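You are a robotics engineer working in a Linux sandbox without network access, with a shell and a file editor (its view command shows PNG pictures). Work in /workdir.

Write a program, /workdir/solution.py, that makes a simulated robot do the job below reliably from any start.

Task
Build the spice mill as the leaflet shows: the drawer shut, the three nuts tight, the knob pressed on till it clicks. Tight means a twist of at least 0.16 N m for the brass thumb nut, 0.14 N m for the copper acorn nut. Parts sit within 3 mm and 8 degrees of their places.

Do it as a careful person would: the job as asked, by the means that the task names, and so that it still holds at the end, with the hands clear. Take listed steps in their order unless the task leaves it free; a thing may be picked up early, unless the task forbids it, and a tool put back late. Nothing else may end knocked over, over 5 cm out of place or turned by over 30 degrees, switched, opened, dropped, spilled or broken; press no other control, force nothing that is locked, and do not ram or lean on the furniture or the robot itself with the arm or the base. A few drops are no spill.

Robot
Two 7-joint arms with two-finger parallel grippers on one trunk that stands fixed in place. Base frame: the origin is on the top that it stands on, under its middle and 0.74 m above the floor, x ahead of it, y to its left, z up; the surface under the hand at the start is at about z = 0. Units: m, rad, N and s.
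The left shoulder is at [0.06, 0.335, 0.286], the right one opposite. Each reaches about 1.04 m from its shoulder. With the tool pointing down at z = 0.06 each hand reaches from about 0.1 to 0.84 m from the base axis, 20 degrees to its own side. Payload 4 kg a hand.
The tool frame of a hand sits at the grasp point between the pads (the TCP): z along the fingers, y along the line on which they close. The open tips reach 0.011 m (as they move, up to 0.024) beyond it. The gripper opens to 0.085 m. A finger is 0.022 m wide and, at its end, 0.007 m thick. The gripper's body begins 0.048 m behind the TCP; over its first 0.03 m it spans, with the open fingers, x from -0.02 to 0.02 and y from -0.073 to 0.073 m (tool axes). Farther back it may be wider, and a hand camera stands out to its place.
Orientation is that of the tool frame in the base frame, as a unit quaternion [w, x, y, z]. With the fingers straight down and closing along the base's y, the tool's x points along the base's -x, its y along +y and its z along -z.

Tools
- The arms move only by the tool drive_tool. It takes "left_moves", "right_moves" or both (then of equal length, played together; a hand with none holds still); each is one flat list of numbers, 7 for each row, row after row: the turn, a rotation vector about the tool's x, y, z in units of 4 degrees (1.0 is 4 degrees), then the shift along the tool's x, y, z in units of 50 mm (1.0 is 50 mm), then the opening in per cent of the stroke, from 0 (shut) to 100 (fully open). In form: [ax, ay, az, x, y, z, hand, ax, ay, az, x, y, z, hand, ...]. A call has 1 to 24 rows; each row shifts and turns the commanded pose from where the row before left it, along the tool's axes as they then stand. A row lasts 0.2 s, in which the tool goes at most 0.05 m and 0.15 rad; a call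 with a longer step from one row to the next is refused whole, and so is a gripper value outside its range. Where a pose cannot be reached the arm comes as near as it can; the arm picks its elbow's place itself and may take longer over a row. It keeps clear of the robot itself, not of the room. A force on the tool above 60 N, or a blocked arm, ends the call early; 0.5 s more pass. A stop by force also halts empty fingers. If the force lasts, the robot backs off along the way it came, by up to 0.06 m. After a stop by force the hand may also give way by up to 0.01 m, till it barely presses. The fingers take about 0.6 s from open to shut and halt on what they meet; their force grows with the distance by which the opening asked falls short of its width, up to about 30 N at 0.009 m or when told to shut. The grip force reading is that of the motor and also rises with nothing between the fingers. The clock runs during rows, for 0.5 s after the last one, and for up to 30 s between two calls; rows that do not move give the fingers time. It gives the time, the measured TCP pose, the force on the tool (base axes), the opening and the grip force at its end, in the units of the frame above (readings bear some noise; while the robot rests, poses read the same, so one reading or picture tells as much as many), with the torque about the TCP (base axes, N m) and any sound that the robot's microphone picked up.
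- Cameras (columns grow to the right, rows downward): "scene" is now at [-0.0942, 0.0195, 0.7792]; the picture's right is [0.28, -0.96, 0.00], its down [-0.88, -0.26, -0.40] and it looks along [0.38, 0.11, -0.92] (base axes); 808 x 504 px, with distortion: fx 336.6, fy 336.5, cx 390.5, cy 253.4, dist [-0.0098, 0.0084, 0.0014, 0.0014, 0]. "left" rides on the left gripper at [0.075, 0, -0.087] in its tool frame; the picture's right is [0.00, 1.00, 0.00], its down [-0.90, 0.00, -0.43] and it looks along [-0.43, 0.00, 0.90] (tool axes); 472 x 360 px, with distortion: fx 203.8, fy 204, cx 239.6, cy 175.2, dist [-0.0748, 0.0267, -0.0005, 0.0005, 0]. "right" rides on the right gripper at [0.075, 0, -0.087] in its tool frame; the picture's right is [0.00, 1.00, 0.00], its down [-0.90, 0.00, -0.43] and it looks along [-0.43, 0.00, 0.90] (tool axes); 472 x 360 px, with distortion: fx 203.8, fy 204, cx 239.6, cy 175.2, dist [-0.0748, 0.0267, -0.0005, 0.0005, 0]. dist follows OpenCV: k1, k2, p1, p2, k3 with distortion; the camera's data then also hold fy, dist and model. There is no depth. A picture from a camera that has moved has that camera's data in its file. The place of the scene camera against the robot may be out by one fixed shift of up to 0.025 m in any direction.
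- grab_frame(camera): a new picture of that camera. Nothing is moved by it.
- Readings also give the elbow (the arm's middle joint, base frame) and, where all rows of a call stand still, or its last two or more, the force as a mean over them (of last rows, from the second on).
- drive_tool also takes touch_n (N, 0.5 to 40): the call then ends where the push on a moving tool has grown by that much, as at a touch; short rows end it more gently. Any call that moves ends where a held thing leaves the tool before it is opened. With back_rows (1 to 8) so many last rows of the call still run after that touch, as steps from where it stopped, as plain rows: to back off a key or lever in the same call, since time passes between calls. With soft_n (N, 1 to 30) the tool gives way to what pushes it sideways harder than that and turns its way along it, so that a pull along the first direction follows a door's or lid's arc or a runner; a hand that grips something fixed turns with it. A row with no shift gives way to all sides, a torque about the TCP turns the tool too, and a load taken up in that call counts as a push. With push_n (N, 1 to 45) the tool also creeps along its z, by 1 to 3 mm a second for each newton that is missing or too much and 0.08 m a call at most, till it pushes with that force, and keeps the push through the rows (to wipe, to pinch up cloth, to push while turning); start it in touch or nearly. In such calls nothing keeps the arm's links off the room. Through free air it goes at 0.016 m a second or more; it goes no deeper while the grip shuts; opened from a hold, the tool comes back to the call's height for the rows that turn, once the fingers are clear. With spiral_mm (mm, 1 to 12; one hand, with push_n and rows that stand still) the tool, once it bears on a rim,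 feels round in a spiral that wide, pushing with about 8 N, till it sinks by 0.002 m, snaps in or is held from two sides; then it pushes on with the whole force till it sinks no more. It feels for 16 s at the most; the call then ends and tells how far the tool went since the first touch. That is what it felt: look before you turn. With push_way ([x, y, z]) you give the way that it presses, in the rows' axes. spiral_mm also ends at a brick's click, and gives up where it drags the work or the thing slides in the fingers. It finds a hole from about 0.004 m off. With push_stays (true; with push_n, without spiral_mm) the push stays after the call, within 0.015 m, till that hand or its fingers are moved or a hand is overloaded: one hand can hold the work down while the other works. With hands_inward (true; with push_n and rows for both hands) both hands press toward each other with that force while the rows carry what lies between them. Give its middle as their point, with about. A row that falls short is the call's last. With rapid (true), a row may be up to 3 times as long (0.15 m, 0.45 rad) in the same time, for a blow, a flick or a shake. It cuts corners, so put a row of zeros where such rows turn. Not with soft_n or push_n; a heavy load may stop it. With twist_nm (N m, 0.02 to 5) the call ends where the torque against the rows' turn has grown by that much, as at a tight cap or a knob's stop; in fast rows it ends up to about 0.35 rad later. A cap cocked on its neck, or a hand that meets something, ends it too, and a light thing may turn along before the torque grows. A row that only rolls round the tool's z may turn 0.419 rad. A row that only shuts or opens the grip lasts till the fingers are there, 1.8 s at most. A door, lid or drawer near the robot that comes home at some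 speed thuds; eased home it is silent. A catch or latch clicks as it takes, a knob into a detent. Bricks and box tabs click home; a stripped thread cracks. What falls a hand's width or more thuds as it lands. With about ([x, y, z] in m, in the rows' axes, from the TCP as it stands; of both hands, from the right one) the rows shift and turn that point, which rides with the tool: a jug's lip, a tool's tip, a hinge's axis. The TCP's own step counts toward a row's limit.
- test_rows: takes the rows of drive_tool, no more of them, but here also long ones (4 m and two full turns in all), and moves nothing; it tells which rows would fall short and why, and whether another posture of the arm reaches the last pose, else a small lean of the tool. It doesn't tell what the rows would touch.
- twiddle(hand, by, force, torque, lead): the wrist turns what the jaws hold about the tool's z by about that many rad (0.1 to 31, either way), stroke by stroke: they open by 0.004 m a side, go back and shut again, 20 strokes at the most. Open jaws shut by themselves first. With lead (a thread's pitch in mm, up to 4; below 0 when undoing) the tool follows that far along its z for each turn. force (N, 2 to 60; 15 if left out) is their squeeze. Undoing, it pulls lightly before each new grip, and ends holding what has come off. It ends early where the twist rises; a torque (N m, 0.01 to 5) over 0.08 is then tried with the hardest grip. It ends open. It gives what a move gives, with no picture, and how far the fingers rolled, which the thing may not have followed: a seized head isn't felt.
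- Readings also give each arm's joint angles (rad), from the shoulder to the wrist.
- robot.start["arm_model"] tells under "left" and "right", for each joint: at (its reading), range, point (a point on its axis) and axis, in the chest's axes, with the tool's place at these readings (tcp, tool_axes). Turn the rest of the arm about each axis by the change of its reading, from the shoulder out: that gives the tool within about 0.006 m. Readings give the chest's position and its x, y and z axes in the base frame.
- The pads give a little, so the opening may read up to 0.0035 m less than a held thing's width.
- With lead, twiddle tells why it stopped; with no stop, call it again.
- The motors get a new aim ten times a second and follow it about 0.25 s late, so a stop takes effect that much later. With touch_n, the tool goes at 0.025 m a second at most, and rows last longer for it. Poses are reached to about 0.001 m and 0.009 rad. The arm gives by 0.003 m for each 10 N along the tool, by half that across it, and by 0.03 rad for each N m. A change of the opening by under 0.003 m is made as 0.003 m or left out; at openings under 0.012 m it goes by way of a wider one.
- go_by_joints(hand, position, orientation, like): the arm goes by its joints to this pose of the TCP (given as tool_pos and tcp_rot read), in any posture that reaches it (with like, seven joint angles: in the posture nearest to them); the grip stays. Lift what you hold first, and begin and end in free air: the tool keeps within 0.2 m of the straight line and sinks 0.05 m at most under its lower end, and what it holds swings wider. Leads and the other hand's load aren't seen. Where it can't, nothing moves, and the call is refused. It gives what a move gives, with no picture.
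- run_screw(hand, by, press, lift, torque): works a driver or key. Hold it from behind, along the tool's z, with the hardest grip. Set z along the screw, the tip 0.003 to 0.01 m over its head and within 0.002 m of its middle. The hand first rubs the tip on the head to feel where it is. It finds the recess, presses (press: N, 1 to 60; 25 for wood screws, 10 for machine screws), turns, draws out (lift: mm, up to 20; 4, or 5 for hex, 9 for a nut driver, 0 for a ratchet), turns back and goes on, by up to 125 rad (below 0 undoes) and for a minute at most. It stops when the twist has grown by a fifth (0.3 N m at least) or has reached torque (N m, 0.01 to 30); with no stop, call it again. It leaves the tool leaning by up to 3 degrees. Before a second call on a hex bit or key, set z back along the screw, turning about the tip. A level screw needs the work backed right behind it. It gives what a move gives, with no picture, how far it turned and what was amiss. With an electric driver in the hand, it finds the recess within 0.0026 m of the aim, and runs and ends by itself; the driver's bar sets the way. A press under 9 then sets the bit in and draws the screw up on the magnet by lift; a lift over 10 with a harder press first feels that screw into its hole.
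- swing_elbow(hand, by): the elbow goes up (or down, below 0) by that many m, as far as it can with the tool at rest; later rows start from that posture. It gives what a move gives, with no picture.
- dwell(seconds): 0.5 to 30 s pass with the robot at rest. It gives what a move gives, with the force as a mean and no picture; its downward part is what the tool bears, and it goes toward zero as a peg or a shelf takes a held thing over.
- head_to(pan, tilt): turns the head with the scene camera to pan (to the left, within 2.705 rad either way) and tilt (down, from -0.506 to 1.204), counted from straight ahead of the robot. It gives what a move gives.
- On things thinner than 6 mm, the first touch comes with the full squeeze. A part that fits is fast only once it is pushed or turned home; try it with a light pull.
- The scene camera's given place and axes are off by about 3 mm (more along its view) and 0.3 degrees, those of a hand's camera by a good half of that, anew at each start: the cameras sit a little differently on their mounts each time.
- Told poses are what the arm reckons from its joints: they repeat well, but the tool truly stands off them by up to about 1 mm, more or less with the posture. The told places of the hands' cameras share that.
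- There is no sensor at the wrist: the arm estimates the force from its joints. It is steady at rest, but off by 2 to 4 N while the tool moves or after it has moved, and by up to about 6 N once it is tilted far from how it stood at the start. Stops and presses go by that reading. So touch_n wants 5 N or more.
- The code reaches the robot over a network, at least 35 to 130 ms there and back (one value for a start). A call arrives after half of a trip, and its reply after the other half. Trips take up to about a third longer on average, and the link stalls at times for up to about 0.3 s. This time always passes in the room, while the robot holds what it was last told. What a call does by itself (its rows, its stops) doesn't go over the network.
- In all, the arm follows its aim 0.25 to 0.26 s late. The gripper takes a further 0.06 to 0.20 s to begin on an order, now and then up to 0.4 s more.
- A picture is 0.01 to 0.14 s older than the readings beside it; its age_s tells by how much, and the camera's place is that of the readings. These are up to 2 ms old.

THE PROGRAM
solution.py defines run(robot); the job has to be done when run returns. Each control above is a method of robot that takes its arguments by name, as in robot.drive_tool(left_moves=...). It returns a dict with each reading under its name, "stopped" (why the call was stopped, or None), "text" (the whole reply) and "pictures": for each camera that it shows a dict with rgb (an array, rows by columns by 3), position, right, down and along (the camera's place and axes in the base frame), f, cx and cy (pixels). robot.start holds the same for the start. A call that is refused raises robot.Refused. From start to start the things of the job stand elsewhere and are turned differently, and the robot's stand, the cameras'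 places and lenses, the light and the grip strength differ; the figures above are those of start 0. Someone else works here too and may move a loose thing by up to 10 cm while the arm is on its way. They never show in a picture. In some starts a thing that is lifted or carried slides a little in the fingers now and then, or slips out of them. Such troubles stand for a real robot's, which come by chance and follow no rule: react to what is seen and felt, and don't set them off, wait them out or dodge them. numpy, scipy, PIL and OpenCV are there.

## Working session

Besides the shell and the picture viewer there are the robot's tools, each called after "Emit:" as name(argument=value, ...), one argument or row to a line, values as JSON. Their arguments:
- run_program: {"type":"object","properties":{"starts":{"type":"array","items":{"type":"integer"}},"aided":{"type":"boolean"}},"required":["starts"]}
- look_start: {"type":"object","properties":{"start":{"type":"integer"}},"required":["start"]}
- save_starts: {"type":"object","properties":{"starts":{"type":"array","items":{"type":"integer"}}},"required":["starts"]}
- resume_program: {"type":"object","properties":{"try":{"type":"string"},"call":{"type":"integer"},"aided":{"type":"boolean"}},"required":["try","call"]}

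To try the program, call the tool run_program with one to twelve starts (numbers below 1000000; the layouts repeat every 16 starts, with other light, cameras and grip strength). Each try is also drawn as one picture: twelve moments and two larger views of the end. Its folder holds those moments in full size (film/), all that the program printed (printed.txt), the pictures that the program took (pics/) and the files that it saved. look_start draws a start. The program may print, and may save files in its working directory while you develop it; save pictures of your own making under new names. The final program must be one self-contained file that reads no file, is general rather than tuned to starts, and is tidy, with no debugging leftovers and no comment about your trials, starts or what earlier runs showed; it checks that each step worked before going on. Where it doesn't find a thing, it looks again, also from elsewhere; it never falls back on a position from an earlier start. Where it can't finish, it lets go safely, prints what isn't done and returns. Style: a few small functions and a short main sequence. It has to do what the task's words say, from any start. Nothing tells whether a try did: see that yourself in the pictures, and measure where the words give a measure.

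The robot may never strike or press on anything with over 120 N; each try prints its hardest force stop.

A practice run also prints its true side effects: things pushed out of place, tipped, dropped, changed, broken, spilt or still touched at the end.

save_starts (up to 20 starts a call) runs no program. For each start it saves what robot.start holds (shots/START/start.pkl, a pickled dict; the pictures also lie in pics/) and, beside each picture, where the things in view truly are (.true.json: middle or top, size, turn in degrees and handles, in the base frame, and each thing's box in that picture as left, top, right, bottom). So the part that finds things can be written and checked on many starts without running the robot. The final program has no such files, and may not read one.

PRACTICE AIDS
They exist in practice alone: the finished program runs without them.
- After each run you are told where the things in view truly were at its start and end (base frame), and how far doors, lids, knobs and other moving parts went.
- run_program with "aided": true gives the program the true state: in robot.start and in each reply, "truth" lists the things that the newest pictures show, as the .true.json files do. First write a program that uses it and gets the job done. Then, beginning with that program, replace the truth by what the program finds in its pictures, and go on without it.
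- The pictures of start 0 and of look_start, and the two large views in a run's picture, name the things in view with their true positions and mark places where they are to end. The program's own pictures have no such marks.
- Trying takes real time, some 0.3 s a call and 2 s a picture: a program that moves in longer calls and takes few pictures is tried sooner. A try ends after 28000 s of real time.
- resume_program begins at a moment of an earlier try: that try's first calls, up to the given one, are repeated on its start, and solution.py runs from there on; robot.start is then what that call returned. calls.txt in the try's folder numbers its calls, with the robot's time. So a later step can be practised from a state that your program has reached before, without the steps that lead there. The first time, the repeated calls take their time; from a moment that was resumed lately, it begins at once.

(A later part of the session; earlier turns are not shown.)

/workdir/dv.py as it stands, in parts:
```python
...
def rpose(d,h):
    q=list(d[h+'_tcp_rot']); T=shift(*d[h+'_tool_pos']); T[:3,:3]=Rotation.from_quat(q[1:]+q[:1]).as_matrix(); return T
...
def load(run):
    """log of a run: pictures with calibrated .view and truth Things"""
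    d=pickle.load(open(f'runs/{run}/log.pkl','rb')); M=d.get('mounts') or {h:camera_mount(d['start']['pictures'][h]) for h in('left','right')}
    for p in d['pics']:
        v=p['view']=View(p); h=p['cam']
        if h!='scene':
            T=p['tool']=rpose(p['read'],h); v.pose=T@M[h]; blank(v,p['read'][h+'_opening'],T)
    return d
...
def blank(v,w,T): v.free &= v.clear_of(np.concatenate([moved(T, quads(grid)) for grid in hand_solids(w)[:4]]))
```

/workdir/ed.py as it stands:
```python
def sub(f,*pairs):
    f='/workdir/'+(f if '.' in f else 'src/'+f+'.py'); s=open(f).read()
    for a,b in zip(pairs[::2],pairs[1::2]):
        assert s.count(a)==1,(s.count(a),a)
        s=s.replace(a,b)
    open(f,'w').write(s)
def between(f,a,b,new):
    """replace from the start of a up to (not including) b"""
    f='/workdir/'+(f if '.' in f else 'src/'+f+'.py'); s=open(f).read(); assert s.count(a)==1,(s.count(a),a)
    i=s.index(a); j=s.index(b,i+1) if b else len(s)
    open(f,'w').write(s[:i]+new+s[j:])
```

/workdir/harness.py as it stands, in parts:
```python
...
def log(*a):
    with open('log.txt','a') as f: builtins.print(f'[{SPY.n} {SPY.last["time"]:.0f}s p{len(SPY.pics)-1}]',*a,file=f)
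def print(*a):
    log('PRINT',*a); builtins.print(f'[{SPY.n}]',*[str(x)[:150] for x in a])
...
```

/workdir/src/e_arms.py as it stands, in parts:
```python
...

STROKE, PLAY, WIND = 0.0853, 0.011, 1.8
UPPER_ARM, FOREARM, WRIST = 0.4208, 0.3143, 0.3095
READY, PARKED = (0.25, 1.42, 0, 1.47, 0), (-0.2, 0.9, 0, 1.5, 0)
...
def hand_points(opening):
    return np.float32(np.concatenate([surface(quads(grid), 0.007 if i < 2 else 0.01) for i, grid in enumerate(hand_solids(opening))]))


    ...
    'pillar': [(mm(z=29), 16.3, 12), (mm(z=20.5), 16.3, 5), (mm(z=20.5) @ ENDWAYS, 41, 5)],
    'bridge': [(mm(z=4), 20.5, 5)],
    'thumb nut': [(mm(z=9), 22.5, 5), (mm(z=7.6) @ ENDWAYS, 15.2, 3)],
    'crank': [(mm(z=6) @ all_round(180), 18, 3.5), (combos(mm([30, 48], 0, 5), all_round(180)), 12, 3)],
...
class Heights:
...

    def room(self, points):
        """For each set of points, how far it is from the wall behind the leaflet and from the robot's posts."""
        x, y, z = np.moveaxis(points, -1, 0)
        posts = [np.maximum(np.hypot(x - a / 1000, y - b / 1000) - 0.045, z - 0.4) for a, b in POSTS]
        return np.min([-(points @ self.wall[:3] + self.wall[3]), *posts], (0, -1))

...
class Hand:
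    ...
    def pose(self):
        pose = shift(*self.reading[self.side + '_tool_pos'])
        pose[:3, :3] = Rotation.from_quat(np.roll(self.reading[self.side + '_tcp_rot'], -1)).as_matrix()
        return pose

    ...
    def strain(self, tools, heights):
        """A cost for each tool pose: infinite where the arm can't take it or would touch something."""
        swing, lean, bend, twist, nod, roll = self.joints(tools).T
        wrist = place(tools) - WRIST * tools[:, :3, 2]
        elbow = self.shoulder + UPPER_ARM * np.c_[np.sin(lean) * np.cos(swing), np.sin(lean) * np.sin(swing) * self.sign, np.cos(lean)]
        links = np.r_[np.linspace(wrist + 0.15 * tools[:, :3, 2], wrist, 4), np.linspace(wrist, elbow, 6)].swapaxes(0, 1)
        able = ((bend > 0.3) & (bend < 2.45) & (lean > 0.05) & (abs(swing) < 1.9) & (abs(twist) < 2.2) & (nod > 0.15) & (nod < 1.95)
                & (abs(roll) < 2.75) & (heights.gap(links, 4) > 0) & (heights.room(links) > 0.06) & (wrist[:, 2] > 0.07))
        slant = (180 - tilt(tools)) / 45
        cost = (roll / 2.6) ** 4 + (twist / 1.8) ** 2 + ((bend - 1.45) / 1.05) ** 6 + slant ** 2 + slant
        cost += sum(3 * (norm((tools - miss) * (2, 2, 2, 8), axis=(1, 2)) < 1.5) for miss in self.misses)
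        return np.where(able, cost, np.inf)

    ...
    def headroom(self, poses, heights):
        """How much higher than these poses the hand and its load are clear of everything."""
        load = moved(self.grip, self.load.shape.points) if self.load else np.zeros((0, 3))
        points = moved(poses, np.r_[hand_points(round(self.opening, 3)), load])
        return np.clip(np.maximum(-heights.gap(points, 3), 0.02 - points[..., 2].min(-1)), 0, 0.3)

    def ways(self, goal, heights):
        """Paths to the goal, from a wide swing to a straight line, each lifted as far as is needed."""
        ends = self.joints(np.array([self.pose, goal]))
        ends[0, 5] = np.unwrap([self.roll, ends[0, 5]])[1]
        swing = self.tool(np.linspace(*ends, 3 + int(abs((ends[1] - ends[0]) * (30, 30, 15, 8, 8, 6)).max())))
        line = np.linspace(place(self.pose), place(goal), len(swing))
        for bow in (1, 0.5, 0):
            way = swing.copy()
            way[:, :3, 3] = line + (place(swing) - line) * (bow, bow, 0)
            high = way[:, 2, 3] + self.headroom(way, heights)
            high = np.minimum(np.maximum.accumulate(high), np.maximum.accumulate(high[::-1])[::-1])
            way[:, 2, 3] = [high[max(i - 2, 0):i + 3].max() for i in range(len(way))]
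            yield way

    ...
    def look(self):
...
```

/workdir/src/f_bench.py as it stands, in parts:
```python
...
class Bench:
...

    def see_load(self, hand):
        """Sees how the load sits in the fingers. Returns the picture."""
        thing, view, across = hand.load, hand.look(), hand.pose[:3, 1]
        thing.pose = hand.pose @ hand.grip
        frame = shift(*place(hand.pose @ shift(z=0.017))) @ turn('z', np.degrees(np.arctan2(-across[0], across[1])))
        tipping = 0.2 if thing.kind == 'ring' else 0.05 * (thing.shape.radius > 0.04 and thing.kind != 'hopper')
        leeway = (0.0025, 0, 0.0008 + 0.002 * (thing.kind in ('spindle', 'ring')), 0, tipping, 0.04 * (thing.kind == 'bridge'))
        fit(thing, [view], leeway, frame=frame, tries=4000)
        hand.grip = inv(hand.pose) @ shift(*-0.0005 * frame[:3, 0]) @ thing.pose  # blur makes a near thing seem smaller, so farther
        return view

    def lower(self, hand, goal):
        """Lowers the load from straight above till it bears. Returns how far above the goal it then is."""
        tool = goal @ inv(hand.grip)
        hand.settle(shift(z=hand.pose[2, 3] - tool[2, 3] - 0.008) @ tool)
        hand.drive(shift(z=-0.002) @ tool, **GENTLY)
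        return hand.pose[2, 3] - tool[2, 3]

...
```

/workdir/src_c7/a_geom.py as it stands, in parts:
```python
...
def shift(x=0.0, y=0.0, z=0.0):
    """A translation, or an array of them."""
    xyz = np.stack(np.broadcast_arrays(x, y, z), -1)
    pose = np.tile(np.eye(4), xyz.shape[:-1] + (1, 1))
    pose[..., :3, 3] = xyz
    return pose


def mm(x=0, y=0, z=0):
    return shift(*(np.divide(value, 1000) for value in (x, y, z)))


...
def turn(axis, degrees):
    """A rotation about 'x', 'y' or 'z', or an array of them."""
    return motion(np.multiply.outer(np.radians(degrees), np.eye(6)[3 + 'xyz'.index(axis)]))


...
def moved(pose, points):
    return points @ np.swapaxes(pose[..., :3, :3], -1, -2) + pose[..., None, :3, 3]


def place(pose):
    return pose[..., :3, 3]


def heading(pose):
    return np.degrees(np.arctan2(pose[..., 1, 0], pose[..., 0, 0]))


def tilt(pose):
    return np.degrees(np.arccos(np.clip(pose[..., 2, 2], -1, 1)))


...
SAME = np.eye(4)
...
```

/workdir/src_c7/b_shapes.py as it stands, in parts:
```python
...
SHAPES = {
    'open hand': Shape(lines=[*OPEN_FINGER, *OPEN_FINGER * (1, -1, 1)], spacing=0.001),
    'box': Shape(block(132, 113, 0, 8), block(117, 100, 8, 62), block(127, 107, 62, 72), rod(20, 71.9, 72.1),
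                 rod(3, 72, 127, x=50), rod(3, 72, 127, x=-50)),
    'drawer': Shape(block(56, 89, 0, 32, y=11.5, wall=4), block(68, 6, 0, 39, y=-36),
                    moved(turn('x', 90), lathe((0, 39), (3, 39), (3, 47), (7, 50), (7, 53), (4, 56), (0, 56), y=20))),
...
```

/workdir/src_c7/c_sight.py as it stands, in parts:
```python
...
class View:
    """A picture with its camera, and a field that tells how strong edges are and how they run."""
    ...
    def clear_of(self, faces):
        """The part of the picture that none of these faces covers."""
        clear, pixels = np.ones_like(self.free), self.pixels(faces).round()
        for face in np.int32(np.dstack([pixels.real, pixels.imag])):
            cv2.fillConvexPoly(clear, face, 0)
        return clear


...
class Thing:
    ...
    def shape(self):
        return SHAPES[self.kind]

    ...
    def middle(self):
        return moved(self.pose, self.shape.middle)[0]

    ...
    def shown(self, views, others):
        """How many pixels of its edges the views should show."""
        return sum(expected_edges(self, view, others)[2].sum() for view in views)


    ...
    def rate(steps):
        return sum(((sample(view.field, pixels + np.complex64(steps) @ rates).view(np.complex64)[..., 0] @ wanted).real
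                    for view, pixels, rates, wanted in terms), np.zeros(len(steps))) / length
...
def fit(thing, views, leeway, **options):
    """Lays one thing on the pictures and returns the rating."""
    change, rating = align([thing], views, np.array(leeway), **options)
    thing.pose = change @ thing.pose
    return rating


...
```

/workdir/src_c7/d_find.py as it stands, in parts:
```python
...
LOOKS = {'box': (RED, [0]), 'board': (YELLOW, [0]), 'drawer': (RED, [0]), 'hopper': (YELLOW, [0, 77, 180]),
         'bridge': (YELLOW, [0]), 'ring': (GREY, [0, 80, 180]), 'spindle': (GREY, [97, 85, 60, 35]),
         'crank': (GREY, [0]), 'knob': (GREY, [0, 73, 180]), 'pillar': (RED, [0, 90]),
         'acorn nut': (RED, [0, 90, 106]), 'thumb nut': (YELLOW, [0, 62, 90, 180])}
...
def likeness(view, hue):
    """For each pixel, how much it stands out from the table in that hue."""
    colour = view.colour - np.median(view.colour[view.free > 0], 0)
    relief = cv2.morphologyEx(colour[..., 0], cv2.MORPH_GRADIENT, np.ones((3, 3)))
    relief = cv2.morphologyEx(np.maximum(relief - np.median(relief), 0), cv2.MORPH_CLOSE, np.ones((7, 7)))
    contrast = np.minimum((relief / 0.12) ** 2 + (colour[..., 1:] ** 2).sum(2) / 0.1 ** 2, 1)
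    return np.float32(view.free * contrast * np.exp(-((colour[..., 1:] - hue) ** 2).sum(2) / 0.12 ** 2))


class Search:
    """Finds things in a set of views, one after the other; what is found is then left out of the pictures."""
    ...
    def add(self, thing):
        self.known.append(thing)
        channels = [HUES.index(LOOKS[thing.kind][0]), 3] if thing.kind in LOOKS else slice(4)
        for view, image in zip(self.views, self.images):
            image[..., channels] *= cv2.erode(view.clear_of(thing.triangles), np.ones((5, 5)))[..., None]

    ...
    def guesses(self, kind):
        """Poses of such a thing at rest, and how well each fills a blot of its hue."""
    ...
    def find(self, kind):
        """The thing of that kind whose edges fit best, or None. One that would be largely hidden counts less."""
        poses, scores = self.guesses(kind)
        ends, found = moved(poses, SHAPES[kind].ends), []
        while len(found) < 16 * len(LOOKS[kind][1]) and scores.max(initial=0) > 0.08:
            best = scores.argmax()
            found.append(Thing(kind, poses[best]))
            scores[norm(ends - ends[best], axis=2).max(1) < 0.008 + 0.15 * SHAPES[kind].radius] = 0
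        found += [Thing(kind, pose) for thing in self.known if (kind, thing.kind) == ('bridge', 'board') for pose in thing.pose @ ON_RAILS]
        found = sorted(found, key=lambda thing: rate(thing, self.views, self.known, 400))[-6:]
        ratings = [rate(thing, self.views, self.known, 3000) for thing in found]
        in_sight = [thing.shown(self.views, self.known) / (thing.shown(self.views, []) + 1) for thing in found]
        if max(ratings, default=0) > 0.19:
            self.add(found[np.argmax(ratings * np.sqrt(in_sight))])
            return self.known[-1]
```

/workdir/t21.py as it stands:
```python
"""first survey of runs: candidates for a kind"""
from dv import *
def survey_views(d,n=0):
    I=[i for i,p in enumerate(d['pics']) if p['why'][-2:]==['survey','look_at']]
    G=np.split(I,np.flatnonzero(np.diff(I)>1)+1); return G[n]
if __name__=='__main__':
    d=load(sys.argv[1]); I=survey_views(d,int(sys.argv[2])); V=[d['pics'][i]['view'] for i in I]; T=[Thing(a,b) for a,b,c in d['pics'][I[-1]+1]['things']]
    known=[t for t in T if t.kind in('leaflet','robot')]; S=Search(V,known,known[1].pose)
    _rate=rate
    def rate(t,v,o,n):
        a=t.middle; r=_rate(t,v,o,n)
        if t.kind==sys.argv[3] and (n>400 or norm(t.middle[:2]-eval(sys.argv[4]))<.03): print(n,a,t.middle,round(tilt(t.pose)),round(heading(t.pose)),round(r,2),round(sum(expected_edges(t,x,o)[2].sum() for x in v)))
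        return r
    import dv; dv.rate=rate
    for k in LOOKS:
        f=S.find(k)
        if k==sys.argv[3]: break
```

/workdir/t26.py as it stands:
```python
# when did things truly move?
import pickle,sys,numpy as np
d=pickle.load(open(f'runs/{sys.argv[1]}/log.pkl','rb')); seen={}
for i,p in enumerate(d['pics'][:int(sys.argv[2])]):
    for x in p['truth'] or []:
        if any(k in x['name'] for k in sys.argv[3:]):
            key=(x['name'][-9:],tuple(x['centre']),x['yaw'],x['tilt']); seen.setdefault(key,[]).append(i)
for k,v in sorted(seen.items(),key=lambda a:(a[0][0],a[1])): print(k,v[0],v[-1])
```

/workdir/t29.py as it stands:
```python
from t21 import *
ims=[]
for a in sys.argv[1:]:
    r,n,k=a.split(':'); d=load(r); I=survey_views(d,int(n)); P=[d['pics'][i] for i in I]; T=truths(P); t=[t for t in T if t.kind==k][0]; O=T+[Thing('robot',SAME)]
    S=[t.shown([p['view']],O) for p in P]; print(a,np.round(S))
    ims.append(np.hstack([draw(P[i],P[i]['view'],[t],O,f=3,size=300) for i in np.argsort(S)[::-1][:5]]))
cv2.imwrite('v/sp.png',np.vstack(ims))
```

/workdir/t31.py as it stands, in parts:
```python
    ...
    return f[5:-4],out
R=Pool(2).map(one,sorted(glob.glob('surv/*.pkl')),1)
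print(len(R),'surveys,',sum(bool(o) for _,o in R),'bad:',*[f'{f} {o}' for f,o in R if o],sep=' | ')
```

```bash
cd /workdir && python - <<'EOF'
from ed import *
between('f_bench','    def see_load(','    def lower(','''    def see_load(self, hand):
        """Sees how the load sits in the fingers: about as it was gripped, or where it has slid to. Returns the picture."""
        thing, view, across = hand.load, hand.look(), hand.pose[:3, 1]
        thing.pose, slid = hand.pose @ hand.grip, Thing(thing.kind, shift(z=-0.008) @ hand.pose @ hand.grip)
        frame = shift(*place(hand.pose @ shift(z=0.017))) @ turn('z', np.degrees(np.arctan2(-across[0], across[1])))
        fit(slid, [view], (0.007, 0, 0.013, 0, 0.15, 0), frame=frame, tries=20000)
        tipping = 0.2 if thing.kind == 'ring' else 0.05 * (thing.shape.radius > 0.04 and thing.kind != 'hopper')
        leeway = (0.0025, 0, 0.0008 + 0.002 * (thing.kind in ('spindle', 'ring')), 0, tipping, 0.04 * (thing.kind == 'bridge'))
        as_gripped, as_slid = (fit(guess, [view], leeway, frame=frame, tries=4000) for guess in (thing, slid))
        if as_slid > as_gripped + 0.16:
            thing.pose = slid.pose
        hand.grip = inv(hand.pose) @ shift(*-0.0005 * frame[:3, 0]) @ thing.pose  # blur makes a near thing seem smaller, so farther
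        return view

''')
sub('e_arms',"""            high = way[:, 2, 3] + self.headroom(way, heights)
""","""            high = way[:, 2, 3] + self.headroom(shift(z=-SLIDE * bool(self.load)) @ way, heights)
""","""STROKE, PLAY, WIND = 0.0853, 0.011, 1.8
""","""STROKE, PLAY, SLIDE, WIND = 0.0853, 0.011, 0.022, 1.8
""","""    'bridge': [(mm(z=4), 20.5, 5)],
""","""    'bridge': [(mm(z=4), 20.5, 5), (mm([25, -25], 0, 4), 13.5, 2), (mm([50, -50], 0, 4), 20.5, 3)],
""")
EOF
cat > va.py <<'EOF'
def likeness(view, hue):
    colour = view.colour - np.median(view.colour[view.free > 0], 0)
    relief = cv2.morphologyEx(colour[..., 0], cv2.MORPH_GRADIENT, np.ones((3, 3)))
    relief = cv2.morphologyEx(np.maximum(relief - np.median(relief), 0), cv2.MORPH_CLOSE, np.ones((7, 7)))
    depth = norm(colour[..., 1:], axis=2)
    contrast = np.minimum((relief / 0.12) ** 2 + (depth / 0.1) ** 2, 1)
    tint = colour[..., 1:] / np.maximum(depth / max(norm(hue), 0.22), 1)[..., None]
    return np.float32(view.free * contrast * np.exp(-((tint - hue) ** 2).sum(2) / 0.12 ** 2))
import inspect as _i, textwrap as _t
exec(_t.dedent(_i.getsource(Search.find)).replace('+ 1) for','+ 150) for')); Search.find=find
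EOF
sleep 200; cat /tmp/bash_jobs.1000/895d4b7f70ee/stdout /tmp/bash_jobs.1000/895d4b7f70ee/stderr
```

```text
70
70 | surveys, | 13 | bad: | 026_start16_0 ['pillar none'] | 026_start16_1 ['pillar none'] | 026_start16_2 ['pillar none'] | 026_start19_2 ['drawer none'] | 026_start24_0 ['spindle 129', 'knob 177'] | 026_start29_2 ['knob none'] | 032_start35_0 ['crank none'] | 032_start46_0 ['board none', 'hopper 366', 'bridge none', 'spindle 212', 'crank 132', 'knob 430', 'acorn nut 238', 'thumb nut 267'] | 032_start46_1 ['ring none'] | 033_start40_0 ['spindle 133', 'knob 176'] | 033_start40_2 ['board 8'] | 033_start46_0 ['board none', 'bridge none', 'spindle 224', 'crank 66', 'knob 376', 'acorn nut none', 'thumb nut 267'] | 033_start56_1 ['spindle 129', 'knob 174']

real	10m28.564s
user	20m31.683s
sys	0m7.072s
```

```bash
cd /workdir && sed -i "s#sorted(glob.glob('surv/\*.pkl'))#[f'surv/{a}.pkl' for a in sys.argv[2:]] or sorted(glob.glob('surv/*.pkl'))#" t31.py && echo "026_start16_0 026_start19_2 026_start24_0 026_start29_2 032_start35_0 032_start46_0 033_start40_0 033_start46_0 033_start56_1" > bad.txt && time python t31.py va.py $(cat bad.txt); python sp.py 033 46:0 46:2 46:4
```

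```text
9 | surveys, | 6 | bad: | 026_start19_2 ['drawer none'] | 026_start24_0 ['drawer none'] | 026_start29_2 ['knob none'] | 032_start35_0 ['crank none'] | 032_start46_0 ['board none', 'hopper 366', 'bridge none', 'spindle 212', 'crank 120', 'knob 429', 'acorn nut 188', 'thumb nut 255'] | 033_start46_0 ['spindle 224', 'crank 130', 'knob none', 'acorn nut 247', 'thumb nut 182']
real	1m29.327s
user	2m53.286s
sys	0m1.560s
```

View /workdir/v/sp.png

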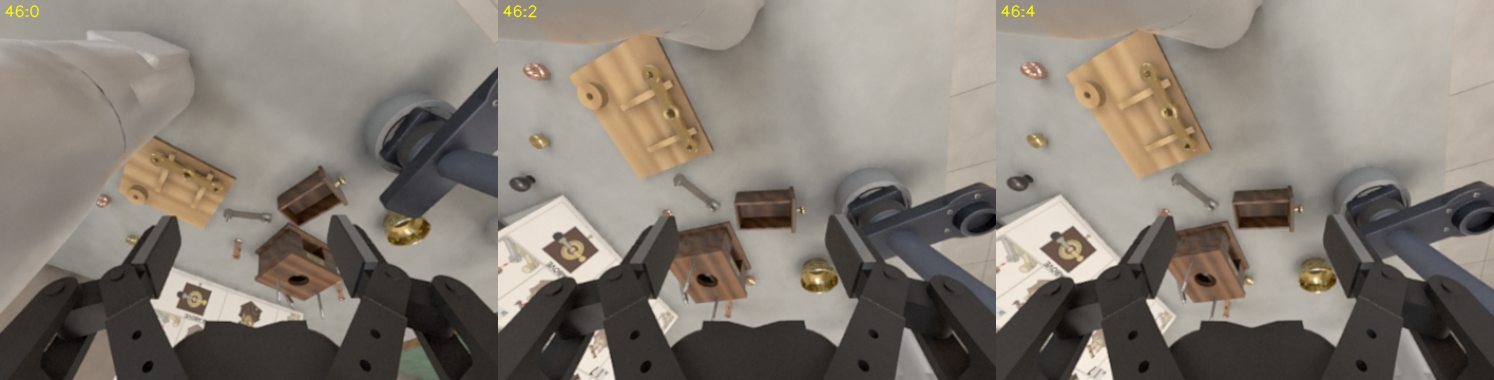

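```bash
cd /workdir && cat > t32.py <<'EOF'
from dv import *
d=pickle.load(open(f'runs/{sys.argv[1]}/log.pkl','rb'))
for i,p in enumerate(d['pics'][:int(sys.argv[2])]):
    h=p['cam']; T=rpose(p['read'],h); print(i,p['n'],h,place(T),round(180-float(tilt(T))),round(float(heading(T))),p['read'][h+'_joint angles'])
print({k:v for k,v in d['start'].items() if 'pos' in k or 'joint a' in k or 'head' in k})
print(d['marks']['parts found'][2])
EOF
python t32.py 033_start46 12; head -12 runs/033_start46/log.txt | cut -c1-200; head -14 runs/033_start46/calls.txt | tr '\n' ' '
```

```text
0 11 left [ 0.0529 -0.1901  0.2256] 10 -159 [1.471, 0.614, -0.374, 1.328, 0.394, 1.302, 0.869]
1 15 left [ 0.0529 -0.1899  0.2255] 10 -159 [1.471, 0.614, -0.374, 1.328, 0.394, 1.302, 0.869]
2 18 left [ 0.0879 -0.1803  0.2231] 6 -122 [1.428, 0.579, -0.251, 1.365, 0.251, 1.255, 0.4]
3 21 left [ 0.0878 -0.1802  0.2229] 6 -122 [1.429, 0.579, -0.251, 1.365, 0.251, 1.255, 0.401]
4 24 left [ 0.0888 -0.1792  0.2226] 6 -122 [1.426, 0.576, -0.251, 1.368, 0.251, 1.253, 0.403]
5 28 left [0.1896 0.0717 0.2098] 0 -60 [1.059, 0.087, -0.047, 2.115, 0.007, 0.942, -0.065]
6 33 left [0.5235 0.3205 0.2102] 0 0 [0.316, 0.469, 0.443, 1.607, -0.218, 1.114, 0.178]
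7 37 left [0.3057 0.3972 0.1909] 12 15 [0.194, 0.204, 0.546, 2.101, -0.098, 1.079, 0.15]
8 49 right [-0.02   -0.5613  0.1911] 12 -90 [-1.127, 0.194, 0.833, 2.149, -0.073, 1.051, 0.438]
9 55 right [ 0.232  -0.5839  0.1908] 12 -60 [-0.604, 0.316, 0.497, 1.95, -0.154, 1.131, 0.133]
10 61 right [ 0.1024 -0.1362  0.1911] 12 45 [0.731, 0.077, -0.503, 2.244, -0.066, 1.019, -0.414]
11 67 right [ 0.4323 -0.5591  0.2103] 0 -30 [-0.367, 0.401, 0.264, 1.689, -0.119, 1.068, 0.145]
{'left_tool_pos': [0.3661, 0.0871, 0.3687], 'left_joint angles': [0.464, 0.195, -0.257, 1.449, 0.049, 1.503, 2.423], 'right_tool_pos': [0.4801, -0.254, 0.3069], 'right_joint angles': [-0.421, 0.421, -0.89, 1.491, 0.326, 1.384, 2.655], 'chest position': [0.0002, 0.0, 0.2857], 'head pan, tilt': [-0.012, 1.1]}
[(True, 0.1, 0.0853), (True, -0.15000000000000002, 0.0853)]
[0 0s p-1] STEP table found
[4 20s p-1] STEP parts found
[8 33s p-1]    drift left [1.244, 0.702, -0.801, 1.333, 0.641, 1.403, 0.67]
[9 35s p-1]    joints swing_elbow left [1.457, 0.599, -0.372, 1.346, 0.379, 1.299, 0.86]
[37 64s p7]    survey leaflet 0.52 moved [ 24.7 -12.6   0. ] 0.3 
[47 111s p7]    joints swing_elbow right [-1.121, 0.19, 0.833, 2.131, -0.066, 1.08, 0.428]
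[51 114s p8]    joints swing_elbow right [-1.126, 0.194, 0.833, 2.149, -0.073, 1.051, 0.438]
[120 240s p22]    survey leaflet 0.45 moved [-0.1  1.3  0. ] 0.3 
[135 300s p25]   inspect spindle tilt 31 err [ 0.2 -0.7  0.2] tilt 30.7/31
[135 300s p25]   survey 13
[135 300s p25] STEP box stood ready
[156 347s p28]    pick spindle 0.39 moved [0.3 1.8 0. ] 0.8 err [0.5 1.1 0.2] tilt 30.7/31
1 2.3 s drive_tool 2 10.0 s go_by_joints 3 11.1 s drive_tool 4 19.6 s go_by_joints 5 21.8 s go_by_joints 6 22.7 s drive_tool 7 28.0 s drive_tool 8 33.4 s drive_tool 9 35.1 s swing_elbow 10 35.9 s drive_tool 11 36.0 s grab_frame 12 36.8 s drive_tool 13 37.6 s drive_tool 14 38.4 s drive_tool 
```

```bash
cd /workdir && cat > t33.py <<'EOF'
from dv import *
R=[]
for r in sorted(sum([glob.glob(f'runs/{a}_*/log.pkl') for a in sys.argv[1:]],[])):
    d=pickle.load(open(r,'rb')); last=None
    for i,p in enumerate(d['pics']):
        h=p['cam']
        if h=='scene': continue
        T=rpose(p['read'],h); o=np.array([.06,-.33 if h=='left' else .33]); w=place(T)-WRIST*T[:3,2]
        hp=moved(T,hand_points(STROKE)); same=last is not None and norm(place(T)-last)<.003 and p['why'][-1]=='look_at'; last=place(T)
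        R.append((round(norm(w[:2]-o),3),round(norm(hp[:,:2]-o,axis=1).min(),3),round(norm(hp[:,:2]-o*(1,-1),axis=1).min(),3),round(norm(hp[:,:2]-(-.01,0),axis=1).min(),3),r[5:-8],i,p['why'][-2:],p['read'][h+'_joint angles'][0],'STUCK'*bool(same)))
seen=set()
for x in sorted(R):
    k=(round(x[0],2),x[4][9:],x[-1])
    if (x[0]<.19 or x[-1]) and k not in seen: seen.add(k); print(*x)
EOF
python t33.py 026 028 032 033 | head -50
```

```text
0.077 0.006 0.513 0.225 026_start16 45 ['survey', 'look_at'] 1.443 
0.102 0.032 0.455 0.148 033_start56 56 ['look_round', 'look_at'] 1.33 
0.105 0.036 0.457 0.148 033_start56 57 ['look_round', 'look_at'] 1.328 STUCK
0.109 0.184 0.455 0.265 033_start31 46 ['attempt', 'fit_part'] 1.482 
0.109 0.22 0.359 0.187 032_start36 33 ['offer', 'carry'] 1.744 
0.111 0.082 0.438 0.193 033_start56 58 ['g', 'pick'] 1.236 
0.114 0.076 0.562 0.271 032_start44 41 ['g', 'pick'] 1.435 
0.115 0.082 0.443 0.196 032_start56 41 ['g', 'pick'] 1.264 
0.116 0.075 0.566 0.282 032_start51 95 ['survey', 'look_at'] 1.344 
0.116 0.078 0.564 0.274 032_start44 40 ['g', 'pick'] 1.433 
0.117 0.068 0.416 0.12 032_start46 99 ['g', 'pick'] 1.208 
0.118 0.102 0.396 0.084 028_start32 45 ['g', 'pick'] 1.475 
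0.119 0.077 0.563 0.281 028_start35 99 ['survey', 'look_at'] 1.372 
0.121 0.078 0.563 0.281 026_start19 79 ['survey', 'look_at'] 1.372 
0.121 0.086 0.441 0.196 032_start40 28 ['g', 'pick'] 1.232 
0.124 0.032 0.468 0.148 032_start46 2 ['survey', 'look_at'] 1.443 STUCK
0.126 0.081 0.56 0.28 032_start51 7 ['survey', 'look_at'] 1.333 
0.126 0.089 0.438 0.194 033_start40 50 ['g', 'pick'] 1.239 
0.126 0.089 0.567 0.282 026_start19 7 ['survey', 'look_at'] 1.389 
0.129 0.123 0.34 0.088 028_start21 25 ['g', 'pick'] 1.208 
0.13 0.121 0.341 0.087 032_start37 27 ['g', 'pick'] 1.199 
0.134 0.099 0.439 0.16 032_start47 81 ['g', 'pick'] 1.494 
0.136 0.099 0.441 0.161 032_start47 82 ['g', 'pick'] 1.489 
0.136 0.221 0.5 0.324 032_start44 48 ['offer', 'carry'] 1.581 
0.138 0.229 0.496 0.324 026_start28 33 ['offer', 'carry'] 1.524 
0.139 0.218 0.553 0.333 032_start34 27 ['g', 'pick'] 1.447 
0.14 0.074 0.484 0.192 032_start35 107 ['g', 'put_down'] 1.162 
0.141 0.089 0.413 0.139 033_start27 26 ['g', 'pick'] 1.367 
0.141 0.241 0.586 0.367 033_start46 43 ['g', 'pick'] 1.508 
0.142 0.042 0.458 0.134 033_start46 3 ['survey', 'look_at'] 1.429 STUCK
0.142 0.243 0.587 0.37 026_start30 24 ['g', 'pick'] 1.503 
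0.143 0.093 0.425 0.149 028_start33 65 ['g', 'put_down'] 1.243 
0.145 0.094 0.462 0.183 026_start22 31 ['g', 'pick'] 1.189 
0.146 0.083 0.556 0.293 028_start25 7 ['survey', 'look_at'] 1.272 
0.147 0.072 0.627 0.337 028_start38 49 ['g', 'pick'] 1.206 
0.148 0.065 0.446 0.125 032_start46 0 ['survey', 'look_at'] 1.267 
0.148 0.091 0.643 0.354 026_start30 91 ['survey', 'look_at'] 1.211 
0.15 0.065 0.446 0.124 033_start46 1 ['survey', 'look_at'] 1.471 STUCK
0.15 0.084 0.547 0.285 032_start41 78 ['survey', 'look_at'] 1.253 
0.152 0.092 0.511 0.255 033_start40 138 ['survey', 'look_at'] 1.255 
0.152 0.24 0.462 0.267 028_start18 26 ['attempt', 'fit_part'] 1.283 
0.154 0.081 0.408 0.121 032_start44 31 ['look_round', 'look_at'] 1.175 
0.155 0.079 0.604 0.318 026_start22 17 ['g', 'put_down'] 1.206 
0.155 0.266 0.353 0.225 032_start35 52 ['attempt', 'fit_part'] 1.59 
0.157 0.083 0.563 0.278 028_start38 74 ['g', 'pick'] 1.173 
0.158 0.112 0.575 0.302 026_start29 123 ['survey', 'look_at'] 1.356 
0.158 0.268 0.354 0.226 032_start51 55 ['offer', 'carry'] 1.655 
0.159 0.085 0.517 0.229 026_start16 91 ['survey', 'look_at'] 1.127 
0.159 0.085 0.607 0.323 028_start25 51 ['g', 'pick'] 1.225 
0.159 0.088 0.402 0.112 032_start46 76 ['look_round', 'look_at'] 1.211 
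```

```bash
cd /workdir && python - <<'EOF'
from ed import *
sub('e_arms',"""    def room(self, points):
        \"\"\"For each set of points, how far it is from the wall behind the leaflet and from the robot's posts.\"\"\"
""","""    def room(self, points, tall=1.0):
        \"\"\"For each set of points, how far it is from the wall behind the leaflet and from the robot's posts, taken as so tall.\"\"\"
""","- 0.045, z - 0.4)","- 0.045, z - tall)","heights.room(links) > 0.06","heights.room(links, 0.4) > 0.06")
EOF
python t21.py 026_start24 0 drawer "(0.253,0.461)" | tail; python t21.py 032_start35 0 crank "(9,9)" | tail -3; python t29.py 026_start24:0:drawer 032_start35:0:crank 026_start19:2:drawer 026_start29:2:knob; (python t31.py va.py > r1.txt 2>&1 &)
```

```text
400 [0.2445 0.4529 0.0195] [0.2551 0.4598 0.0196] 0 130 0.12 1546
400 [0.2377 0.4438 0.0195] [0.2387 0.4422 0.0195] 0 -90 0.01 1734
400 [0.2399 0.4562 0.0195] [0.2397 0.4559 0.0195] 0 -4 0.01 1632
400 [0.2332 0.4472 0.0195] [0.2373 0.441  0.0195] 0 -66 0.05 1655
3000 [0.2522 0.4612 0.0193] [0.2534 0.4615 0.0194] 0 135 0.35 1589
3000 [0.2381 0.4465 0.0195] [0.2383 0.4466 0.0195] 0 -45 0.27 1667
3000 [0.2383 0.4469 0.0194] [0.2382 0.4466 0.0194] 0 -45 0.27 1667
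3000 [0.2529 0.461  0.0193] [0.2532 0.4615 0.0192] 0 135 0.35 1587
3000 [0.2533 0.4614 0.0195] [0.2533 0.4615 0.0195] 0 134 0.35 1588
3000 [0.2533 0.4613 0.0194] [0.2533 0.4615 0.0194] 0 134 0.35 1588
3000 [0.4146 0.1294 0.0122] [0.4146 0.1293 0.0124] 0 12 0.14 2541
3000 [0.4143 0.1295 0.0121] [0.4142 0.1295 0.0124] 0 -169 0.2 2591
3000 [0.4144 0.1296 0.0122] [0.4143 0.1294 0.0124] 0 -169 0.2 2592
026_start24:0:drawer [  0.   0.  44.   0. 334. 818. 274. 116.]
032_start35:0:crank [  0.   0.   0. 217. 247. 336.  22.   0.   0.   0.   0.   0.   0.   7.   0. 221. 290. 239. 317. 246. 109. 246.  77.]
026_start19:2:drawer [  0.  99.  73. 309. 417. 334. 491. 264.   0.   0.   0.   0.  15.   0. 102. 459. 415. 171. 314. 170.   0.  65.   0.   0. 105.  73. 309. 416. 334. 481. 448.   0.   0.
   0.   0.  16.   0.  96. 459. 416. 166. 308. 173.   0.  65.   0.   0.  93.  76. 310. 414. 333. 488. 259.   0.   0.   0.   0.  15.   0.  96. 461. 416. 166. 311. 162.
   0.  56.   0.   0. 107.  79. 309. 416. 334. 494. 448.   0.   0.   0.   0.  21.   0.  95. 463. 418. 173. 315. 170.   0.  45.   0.]
026_start29:2:knob [  0.   0.   0. 125.   0.   0.   0.   0.   0.   0.   0.   0.   0.   0.   0.  89.   0.   0.   0.   0.   0.   0.   0.   0.   0.   0. 127.   0.   0.   0.   0.   0.   0.
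   0.   0.   0.   0.   0.  94.   0.   0.   0.   0.   0.   0.   0.   0.   0.   0. 126.   0.   0.   0.   0.   0.   0.   0.   0.   0.   0.   0.  91.   0.   0.   0.   0.
   0.   0.   0.   0.   0.   0. 127.   0.   0.   0.   0.   0.   0.   0.   0.   0.   0.   0.  96.   0.   0.   0.   0.   0.   0.   0.   0.   0.   0. 126.   0.   0.   0.
   0.   0.   0.   0.   0.   0.   0.   0.  89.   0.   0.   0.   0.   0.   0.   0.]
```

View /workdir/v/sp.png

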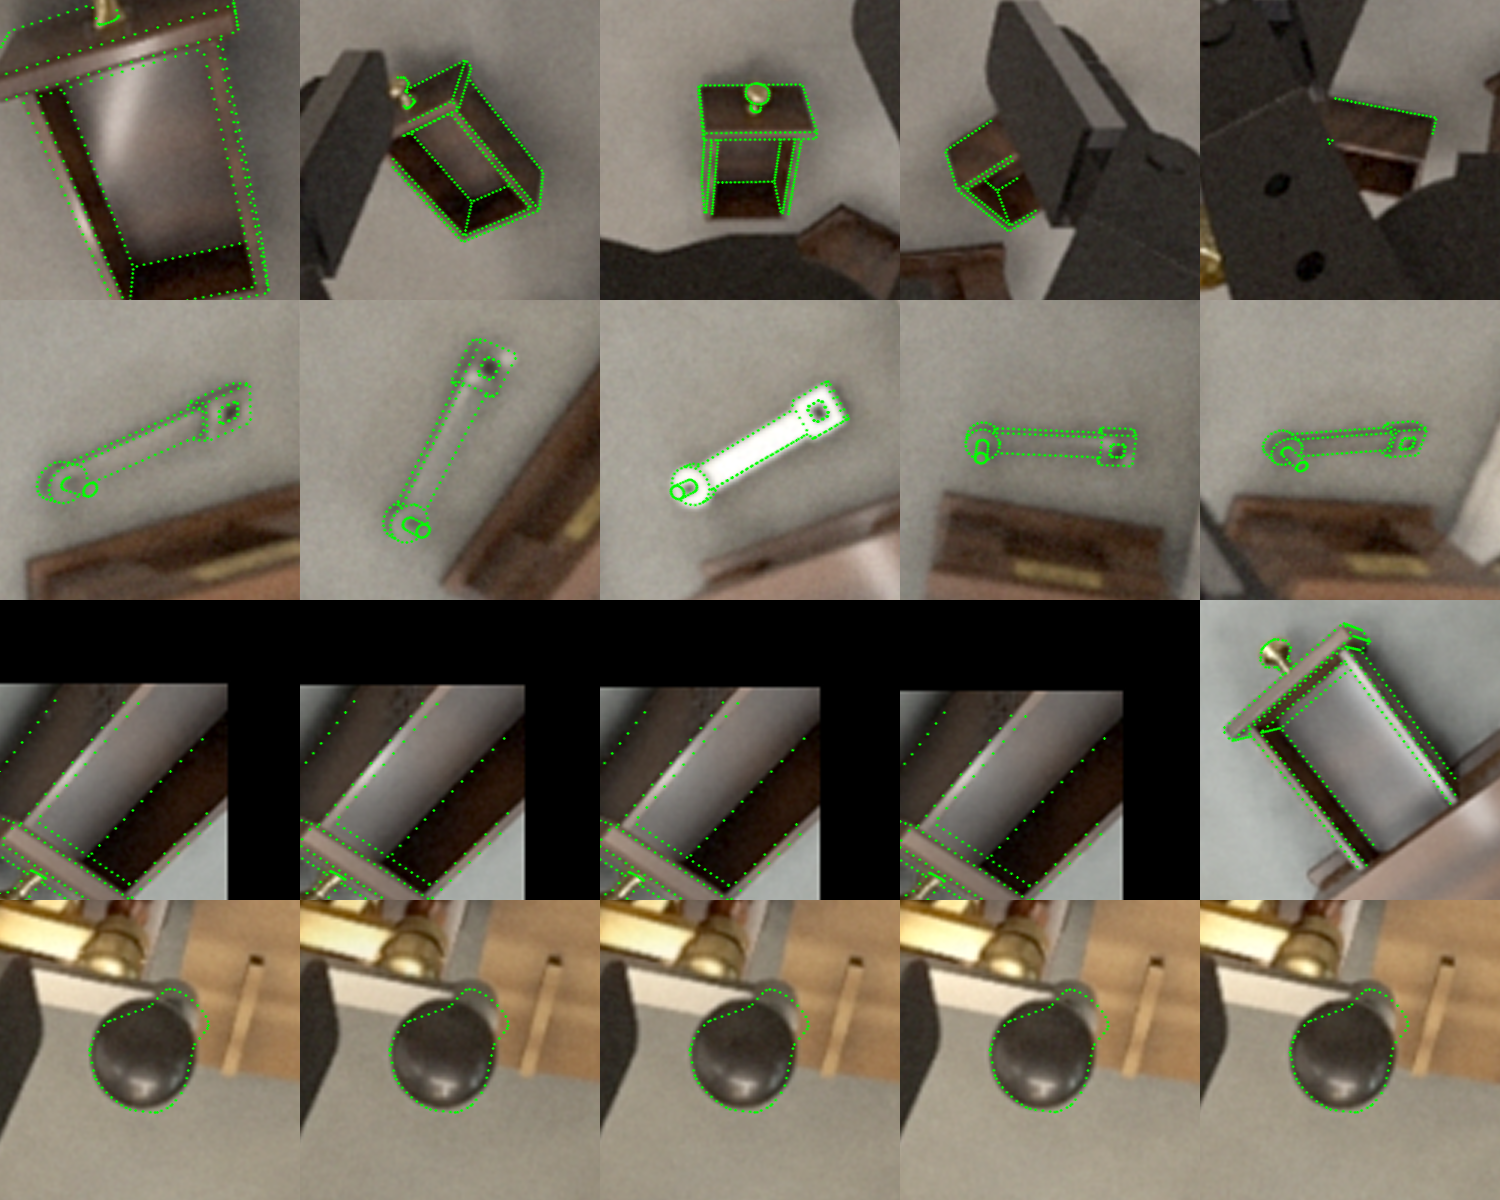

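```bash
cd /workdir && sleep 560; cat r1.txt
```

```text
(no output)
```

```bash
cd /workdir && while pgrep -f t31.py >/dev/null; do sleep 5; [ -s r1.txt ] && break; done; cat r1.txt; python - <<'EOF'
from ed import *
sub('d_find',"""    contrast = np.minimum((relief / 0.12) ** 2 + (colour[..., 1:] ** 2).sum(2) / 0.1 ** 2, 1)
    return np.float32(view.free * contrast * np.exp(-((colour[..., 1:] - hue) ** 2).sum(2) / 0.12 ** 2))
""","""    depth = norm(colour[..., 1:], axis=2)
    tint = colour[..., 1:] / np.maximum(depth / 0.28, 1)[..., None]
    contrast = np.minimum((relief / 0.12) ** 2 + (depth / 0.1) ** 2, 1)
    return np.float32(view.free * contrast * np.exp(-((tint - hue) ** 2).sum(2) / 0.12 ** 2))
""","""        in_sight = [thing.shown(self.views, self.known) / (thing.shown(self.views, []) + 1) for thing in found]
        if max(ratings, default=0) > 0.19:
            self.add(found[np.argmax(ratings * np.sqrt(in_sight))])
""","""        ratings *= np.sqrt([thing.shown(self.views, self.known) / (thing.shown(self.views, []) + 150) for thing in found])
        if max(ratings, default=0) > 0.15:
            self.add(found[np.argmax(ratings)])
""","        ratings = [rate(thing, self.views, self.known, 3000) for thing in found]","        ratings = np.array([rate(thing, self.views, self.known, 3000) for thing in found])",
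"One that would be largely hidden counts less.","One of which little would show counts less.",
"while len(found) < 16 * len(LOOKS[kind][1]) and","while len(found) < 16 + 14 * len(LOOKS[kind][1]) and")
EOF
(python t31.py > r2.txt 2>&1 &)
```

```text
70 | surveys, | 16 | bad: | 026_start17_1 ['drawer none'] | 026_start17_2 ['drawer none'] | 026_start19_2 ['drawer none'] | 026_start24_0 ['drawer none'] | 026_start24_1 ['drawer none'] | 026_start29_2 ['knob none'] | 026_start31_0 ['drawer none'] | 032_start35_0 ['crank none'] | 032_start41_0 ['drawer none'] | 032_start46_0 ['board none', 'hopper 366', 'bridge none', 'spindle 212', 'crank 120', 'knob 429', 'acorn nut 188', 'thumb nut 255'] | 032_start46_1 ['ring none'] | 032_start51_1 ['spindle 9'] | 033_start31_0 ['drawer none'] | 033_start31_1 ['drawer none'] | 033_start40_1 ['drawer none'] | 033_start46_0 ['spindle 224', 'crank 130', 'knob none', 'acorn nut 247', 'thumb nut 182']
```

```bash
cd /workdir && cat > t34.py <<'EOF'
# rank of the first good candidate, with true things as known
from dv import *
import dv
from multiprocessing import Pool
from collections import defaultdict
if len(sys.argv)>1: exec(open(sys.argv[1]).read(),dv.__dict__)
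def one(f):
    P,M,T=pickle.load(open(f,'rb')); T=[Thing(*t) for t in T]; V=[]
    for p in P:
        v=View(p); h=p['cam']; X=rpose(p['read'],h); v.pose=X@M[h]; blank(v,p['read'][h+'_opening'],X); V.append(v)
    fixed=[Thing('robot',SAME),[t for t in T if t.kind=='leaflet'][0]]; S=dv.Search(V,fixed,fixed[1].pose); out=[]
    for t in T:
        if t.middle[2]>.068: S.add(t)
    for k in dv.LOOKS:
        for t in T:
            if t.kind==k and t not in S.known:
                if (k=='drawer' and t.middle[2]<.022) or k in KINDS:
                    poses,sc=S.guesses(k); ends=moved(poses,SHAPES[k].ends); te=moved(t.pose,t.shape.ends)
                    for n in range(99):
                        b=sc.argmax(); s=sc[b]
                        if (norm(ends[b]-te,axis=1).max() if k=='drawer' else norm(Thing(k,poses[b]).middle-t.middle))<.013: break
                        sc[norm(ends-ends[b],axis=2).max(1)<.008+.15*t.shape.radius]=0
                    out.append((k,n,s))
                S.add(t)
    return out
KINDS=sys.argv[2:]
R=defaultdict(list)
for k,n,s in sum(Pool(2).map(one,[f for f in sorted(glob.glob('surv/*_0.pkl')) if '46' not in f],1),[]): R[k].append((n,s))
for k,v in R.items(): print(k,len(v),sorted(n for n,s in v)[-10:],np.round(sorted(s for n,s in v)[:5],2))
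EOF
sleep 570; cat r2.txt
```

```text
(no output)
```

```bash
cd /workdir && for i in $(seq 70); do [ -s r2.txt ] && break; sleep 5; done; cat r2.txt; time python t34.py /dev/null box board hopper ring crank knob pillar "acorn nut" "thumb nut"
```

```text
70 | surveys, | 10 | bad: | 026_start16_0 ['pillar none'] | 026_start16_1 ['pillar none'] | 026_start16_2 ['pillar none'] | 026_start19_2 ['drawer none'] | 026_start29_2 ['knob none'] | 032_start46_0 ['board 20', 'hopper none', 'bridge 279', 'spindle 212', 'crank 118', 'knob 430', 'acorn nut 238', 'thumb nut 234'] | 032_start46_1 ['ring none'] | 032_start51_1 ['spindle 9'] | 033_start40_1 ['drawer none'] | 033_start46_0 ['spindle 224', 'crank 113', 'knob 376', 'acorn nut 222', 'thumb nut 182']
box 32 [0, 0, 0, 0, 0, 0, 0, 0, 0, 0] [0.35 0.35 0.36 0.36 0.36]
board 32 [0, 0, 0, 0, 0, 0, 0, 0, 0, 0] [0.42 0.43 0.43 0.44 0.44]
drawer 32 [2, 2, 2, 2, 3, 3, 3, 5, 7, 9] [0.4  0.41 0.41 0.41 0.43]
hopper 32 [0, 0, 0, 0, 0, 0, 0, 0, 1, 2] [0.39 0.45 0.46 0.46 0.48]
ring 32 [0, 0, 0, 0, 0, 1, 1, 1, 5, 9] [0.39 0.4  0.41 0.41 0.42]
crank 32 [0, 0, 0, 0, 1, 2, 3, 4, 6, 6] [0.27 0.27 0.28 0.29 0.29]
knob 32 [0, 0, 0, 0, 0, 0, 0, 0, 2, 25] [0.35 0.36 0.39 0.4  0.4 ]
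pillar 64 [1, 1, 1, 1, 2, 3, 3, 4, 5, 56] [0.2  0.23 0.23 0.25 0.26]
acorn nut 32 [0, 0, 0, 0, 0, 0, 0, 0, 0, 0] [0.34 0.34 0.34 0.35 0.36]
thumb nut 64 [1, 1, 1, 1, 2, 3, 4, 5, 7, 8] [0.26 0.3  0.3  0.31 0.32]
real	1m18.528s
user	2m27.132s
sys	0m2.249s
```

```bash
cd /workdir && cat > t35.py <<'EOF'
from dv import *
from collections import defaultdict
R=defaultdict(list)
for f in sorted(glob.glob('surv/*_0.pkl')):
    P,M,T=pickle.load(open(f,'rb')); T=[Thing(*t) for t in T]; C=defaultdict(list)
    for p in P:
        v=View(p); h=p['cam']; X=rpose(p['read'],h); v.pose=X@M[h]; blank(v,p['read'][h+'_opening'],X); c=v.colour-np.median(v.colour[v.free>0],0)
        for t in T:
            if t.kind in LOOKS and t.shown([v],T)>.9*t.shown([v],[])>20: C[t.kind].append(c[(cv2.dilate(v.clear_of(t.triangles),np.ones((3,3)))==0)&(v.free>0)])
    for k,c in C.items(): R[k].append(np.median(np.concatenate(c),0))
    if '16' in f: print(R['pillar'][-1])
for k,c in R.items(): print(f'{k:10}',*np.percentile(c,[5,50,95],0).T.round(2))
EOF
python t35.py; python t21.py 033_start40 1 drawer "(0.233,-0.134)" | tail -12;  python t29.py 033_start40:1:drawer; python t26.py 026_start16 20 pillar; grep -h "pillar\|PRINT" runs/026_start16/log.txt | head -8 | cut -c1-120
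```

```text
[-0.2783  0.2127  0.104 ]
box        [-0.82 -0.52 -0.39] [0.15 0.17 0.21] [0.06 0.08 0.12]
spindle    [-0.47 -0.19  0.08] [-0.01  0.01  0.03] [-0.01  0.    0.02]
bridge     [-0.29 -0.13  0.19] [0.08 0.14 0.19] [0.27 0.32 0.36]
crank      [-0.29 -0.03  0.39] [-0.03 -0.    0.02] [-0.04 -0.01  0.02]
board      [-0.14 -0.1  -0.06] [0.19 0.2  0.21] [0.24 0.27 0.29]
thumb nut  [-0.16 -0.04  0.09] [0.07 0.09 0.11] [0.2  0.25 0.28]
knob       [-0.87 -0.79 -0.69] [0.02 0.03 0.04] [-0.01 -0.    0.  ]
drawer     [-0.94 -0.87 -0.74] [0.13 0.16 0.18] [0.03 0.06 0.09]
pillar     [-0.34 -0.29 -0.22] [0.21 0.23 0.24] [0.09 0.11 0.12]
ring       [-0.77 -0.61 -0.48] [0.03 0.04 0.05] [0.03 0.04 0.05]
hopper     [-0.53 -0.49 -0.44] [0.13 0.15 0.16] [0.34 0.37 0.4 ]
acorn nut  [-0.34 -0.3  -0.19] [0.19 0.22 0.24] [0.08 0.11 0.12]
3000 [0.3727 0.0181 0.0337] [0.3659 0.0149 0.0337] 0 -161 0.05 2026
3000 [0.3657 0.0168 0.0337] [0.364  0.0133 0.0337] 0 -165 0.06 2039
3000 [0.354  0.0499 0.0273] [0.3535 0.05   0.0272] 0 -70 0.08 2162
3000 [0.3614 0.0115 0.0274] [0.3609 0.0104 0.0274] 0 -56 0.06 1851
3000 [0.3636 0.0142 0.0334] [0.3639 0.0146 0.0333] 0 -159 0.07 2052
3000 [0.3742 0.0585 0.0274] [0.3749 0.0581 0.0273] 0 111 0.08 2094
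033_start40:1:drawer [509. 250. 262.   0.   4.   0.   0.   0.]
('er pillar', (0.183, 0.258, 0.02), -112.0, 0) 0 19
('er pillar', (0.402, 0.309, 0.02), -139.0, 0) 0 19
[197 387s p34] PRINT drawer in and shut: the right arm was held up on its way
[341 695s p61] PRINT drawer in and shut: the right arm was held up on its way
[486 1008s p88] PRINT drawer in and shut: the right arm was held up on its way
[632 1315s p115] PRINT drawer in and shut: the right arm was held up on its way
[779 1625s p142] PRINT drawer in and shut: the right arm was held up on its way
[925 1934s p169] PRINT drawer in and shut: the right arm was held up on its way
[925 1934s p169] PRINT Not done: drawer in and shut, spindle in, burr ring in, hopper on, first pillar on, second pillar
```

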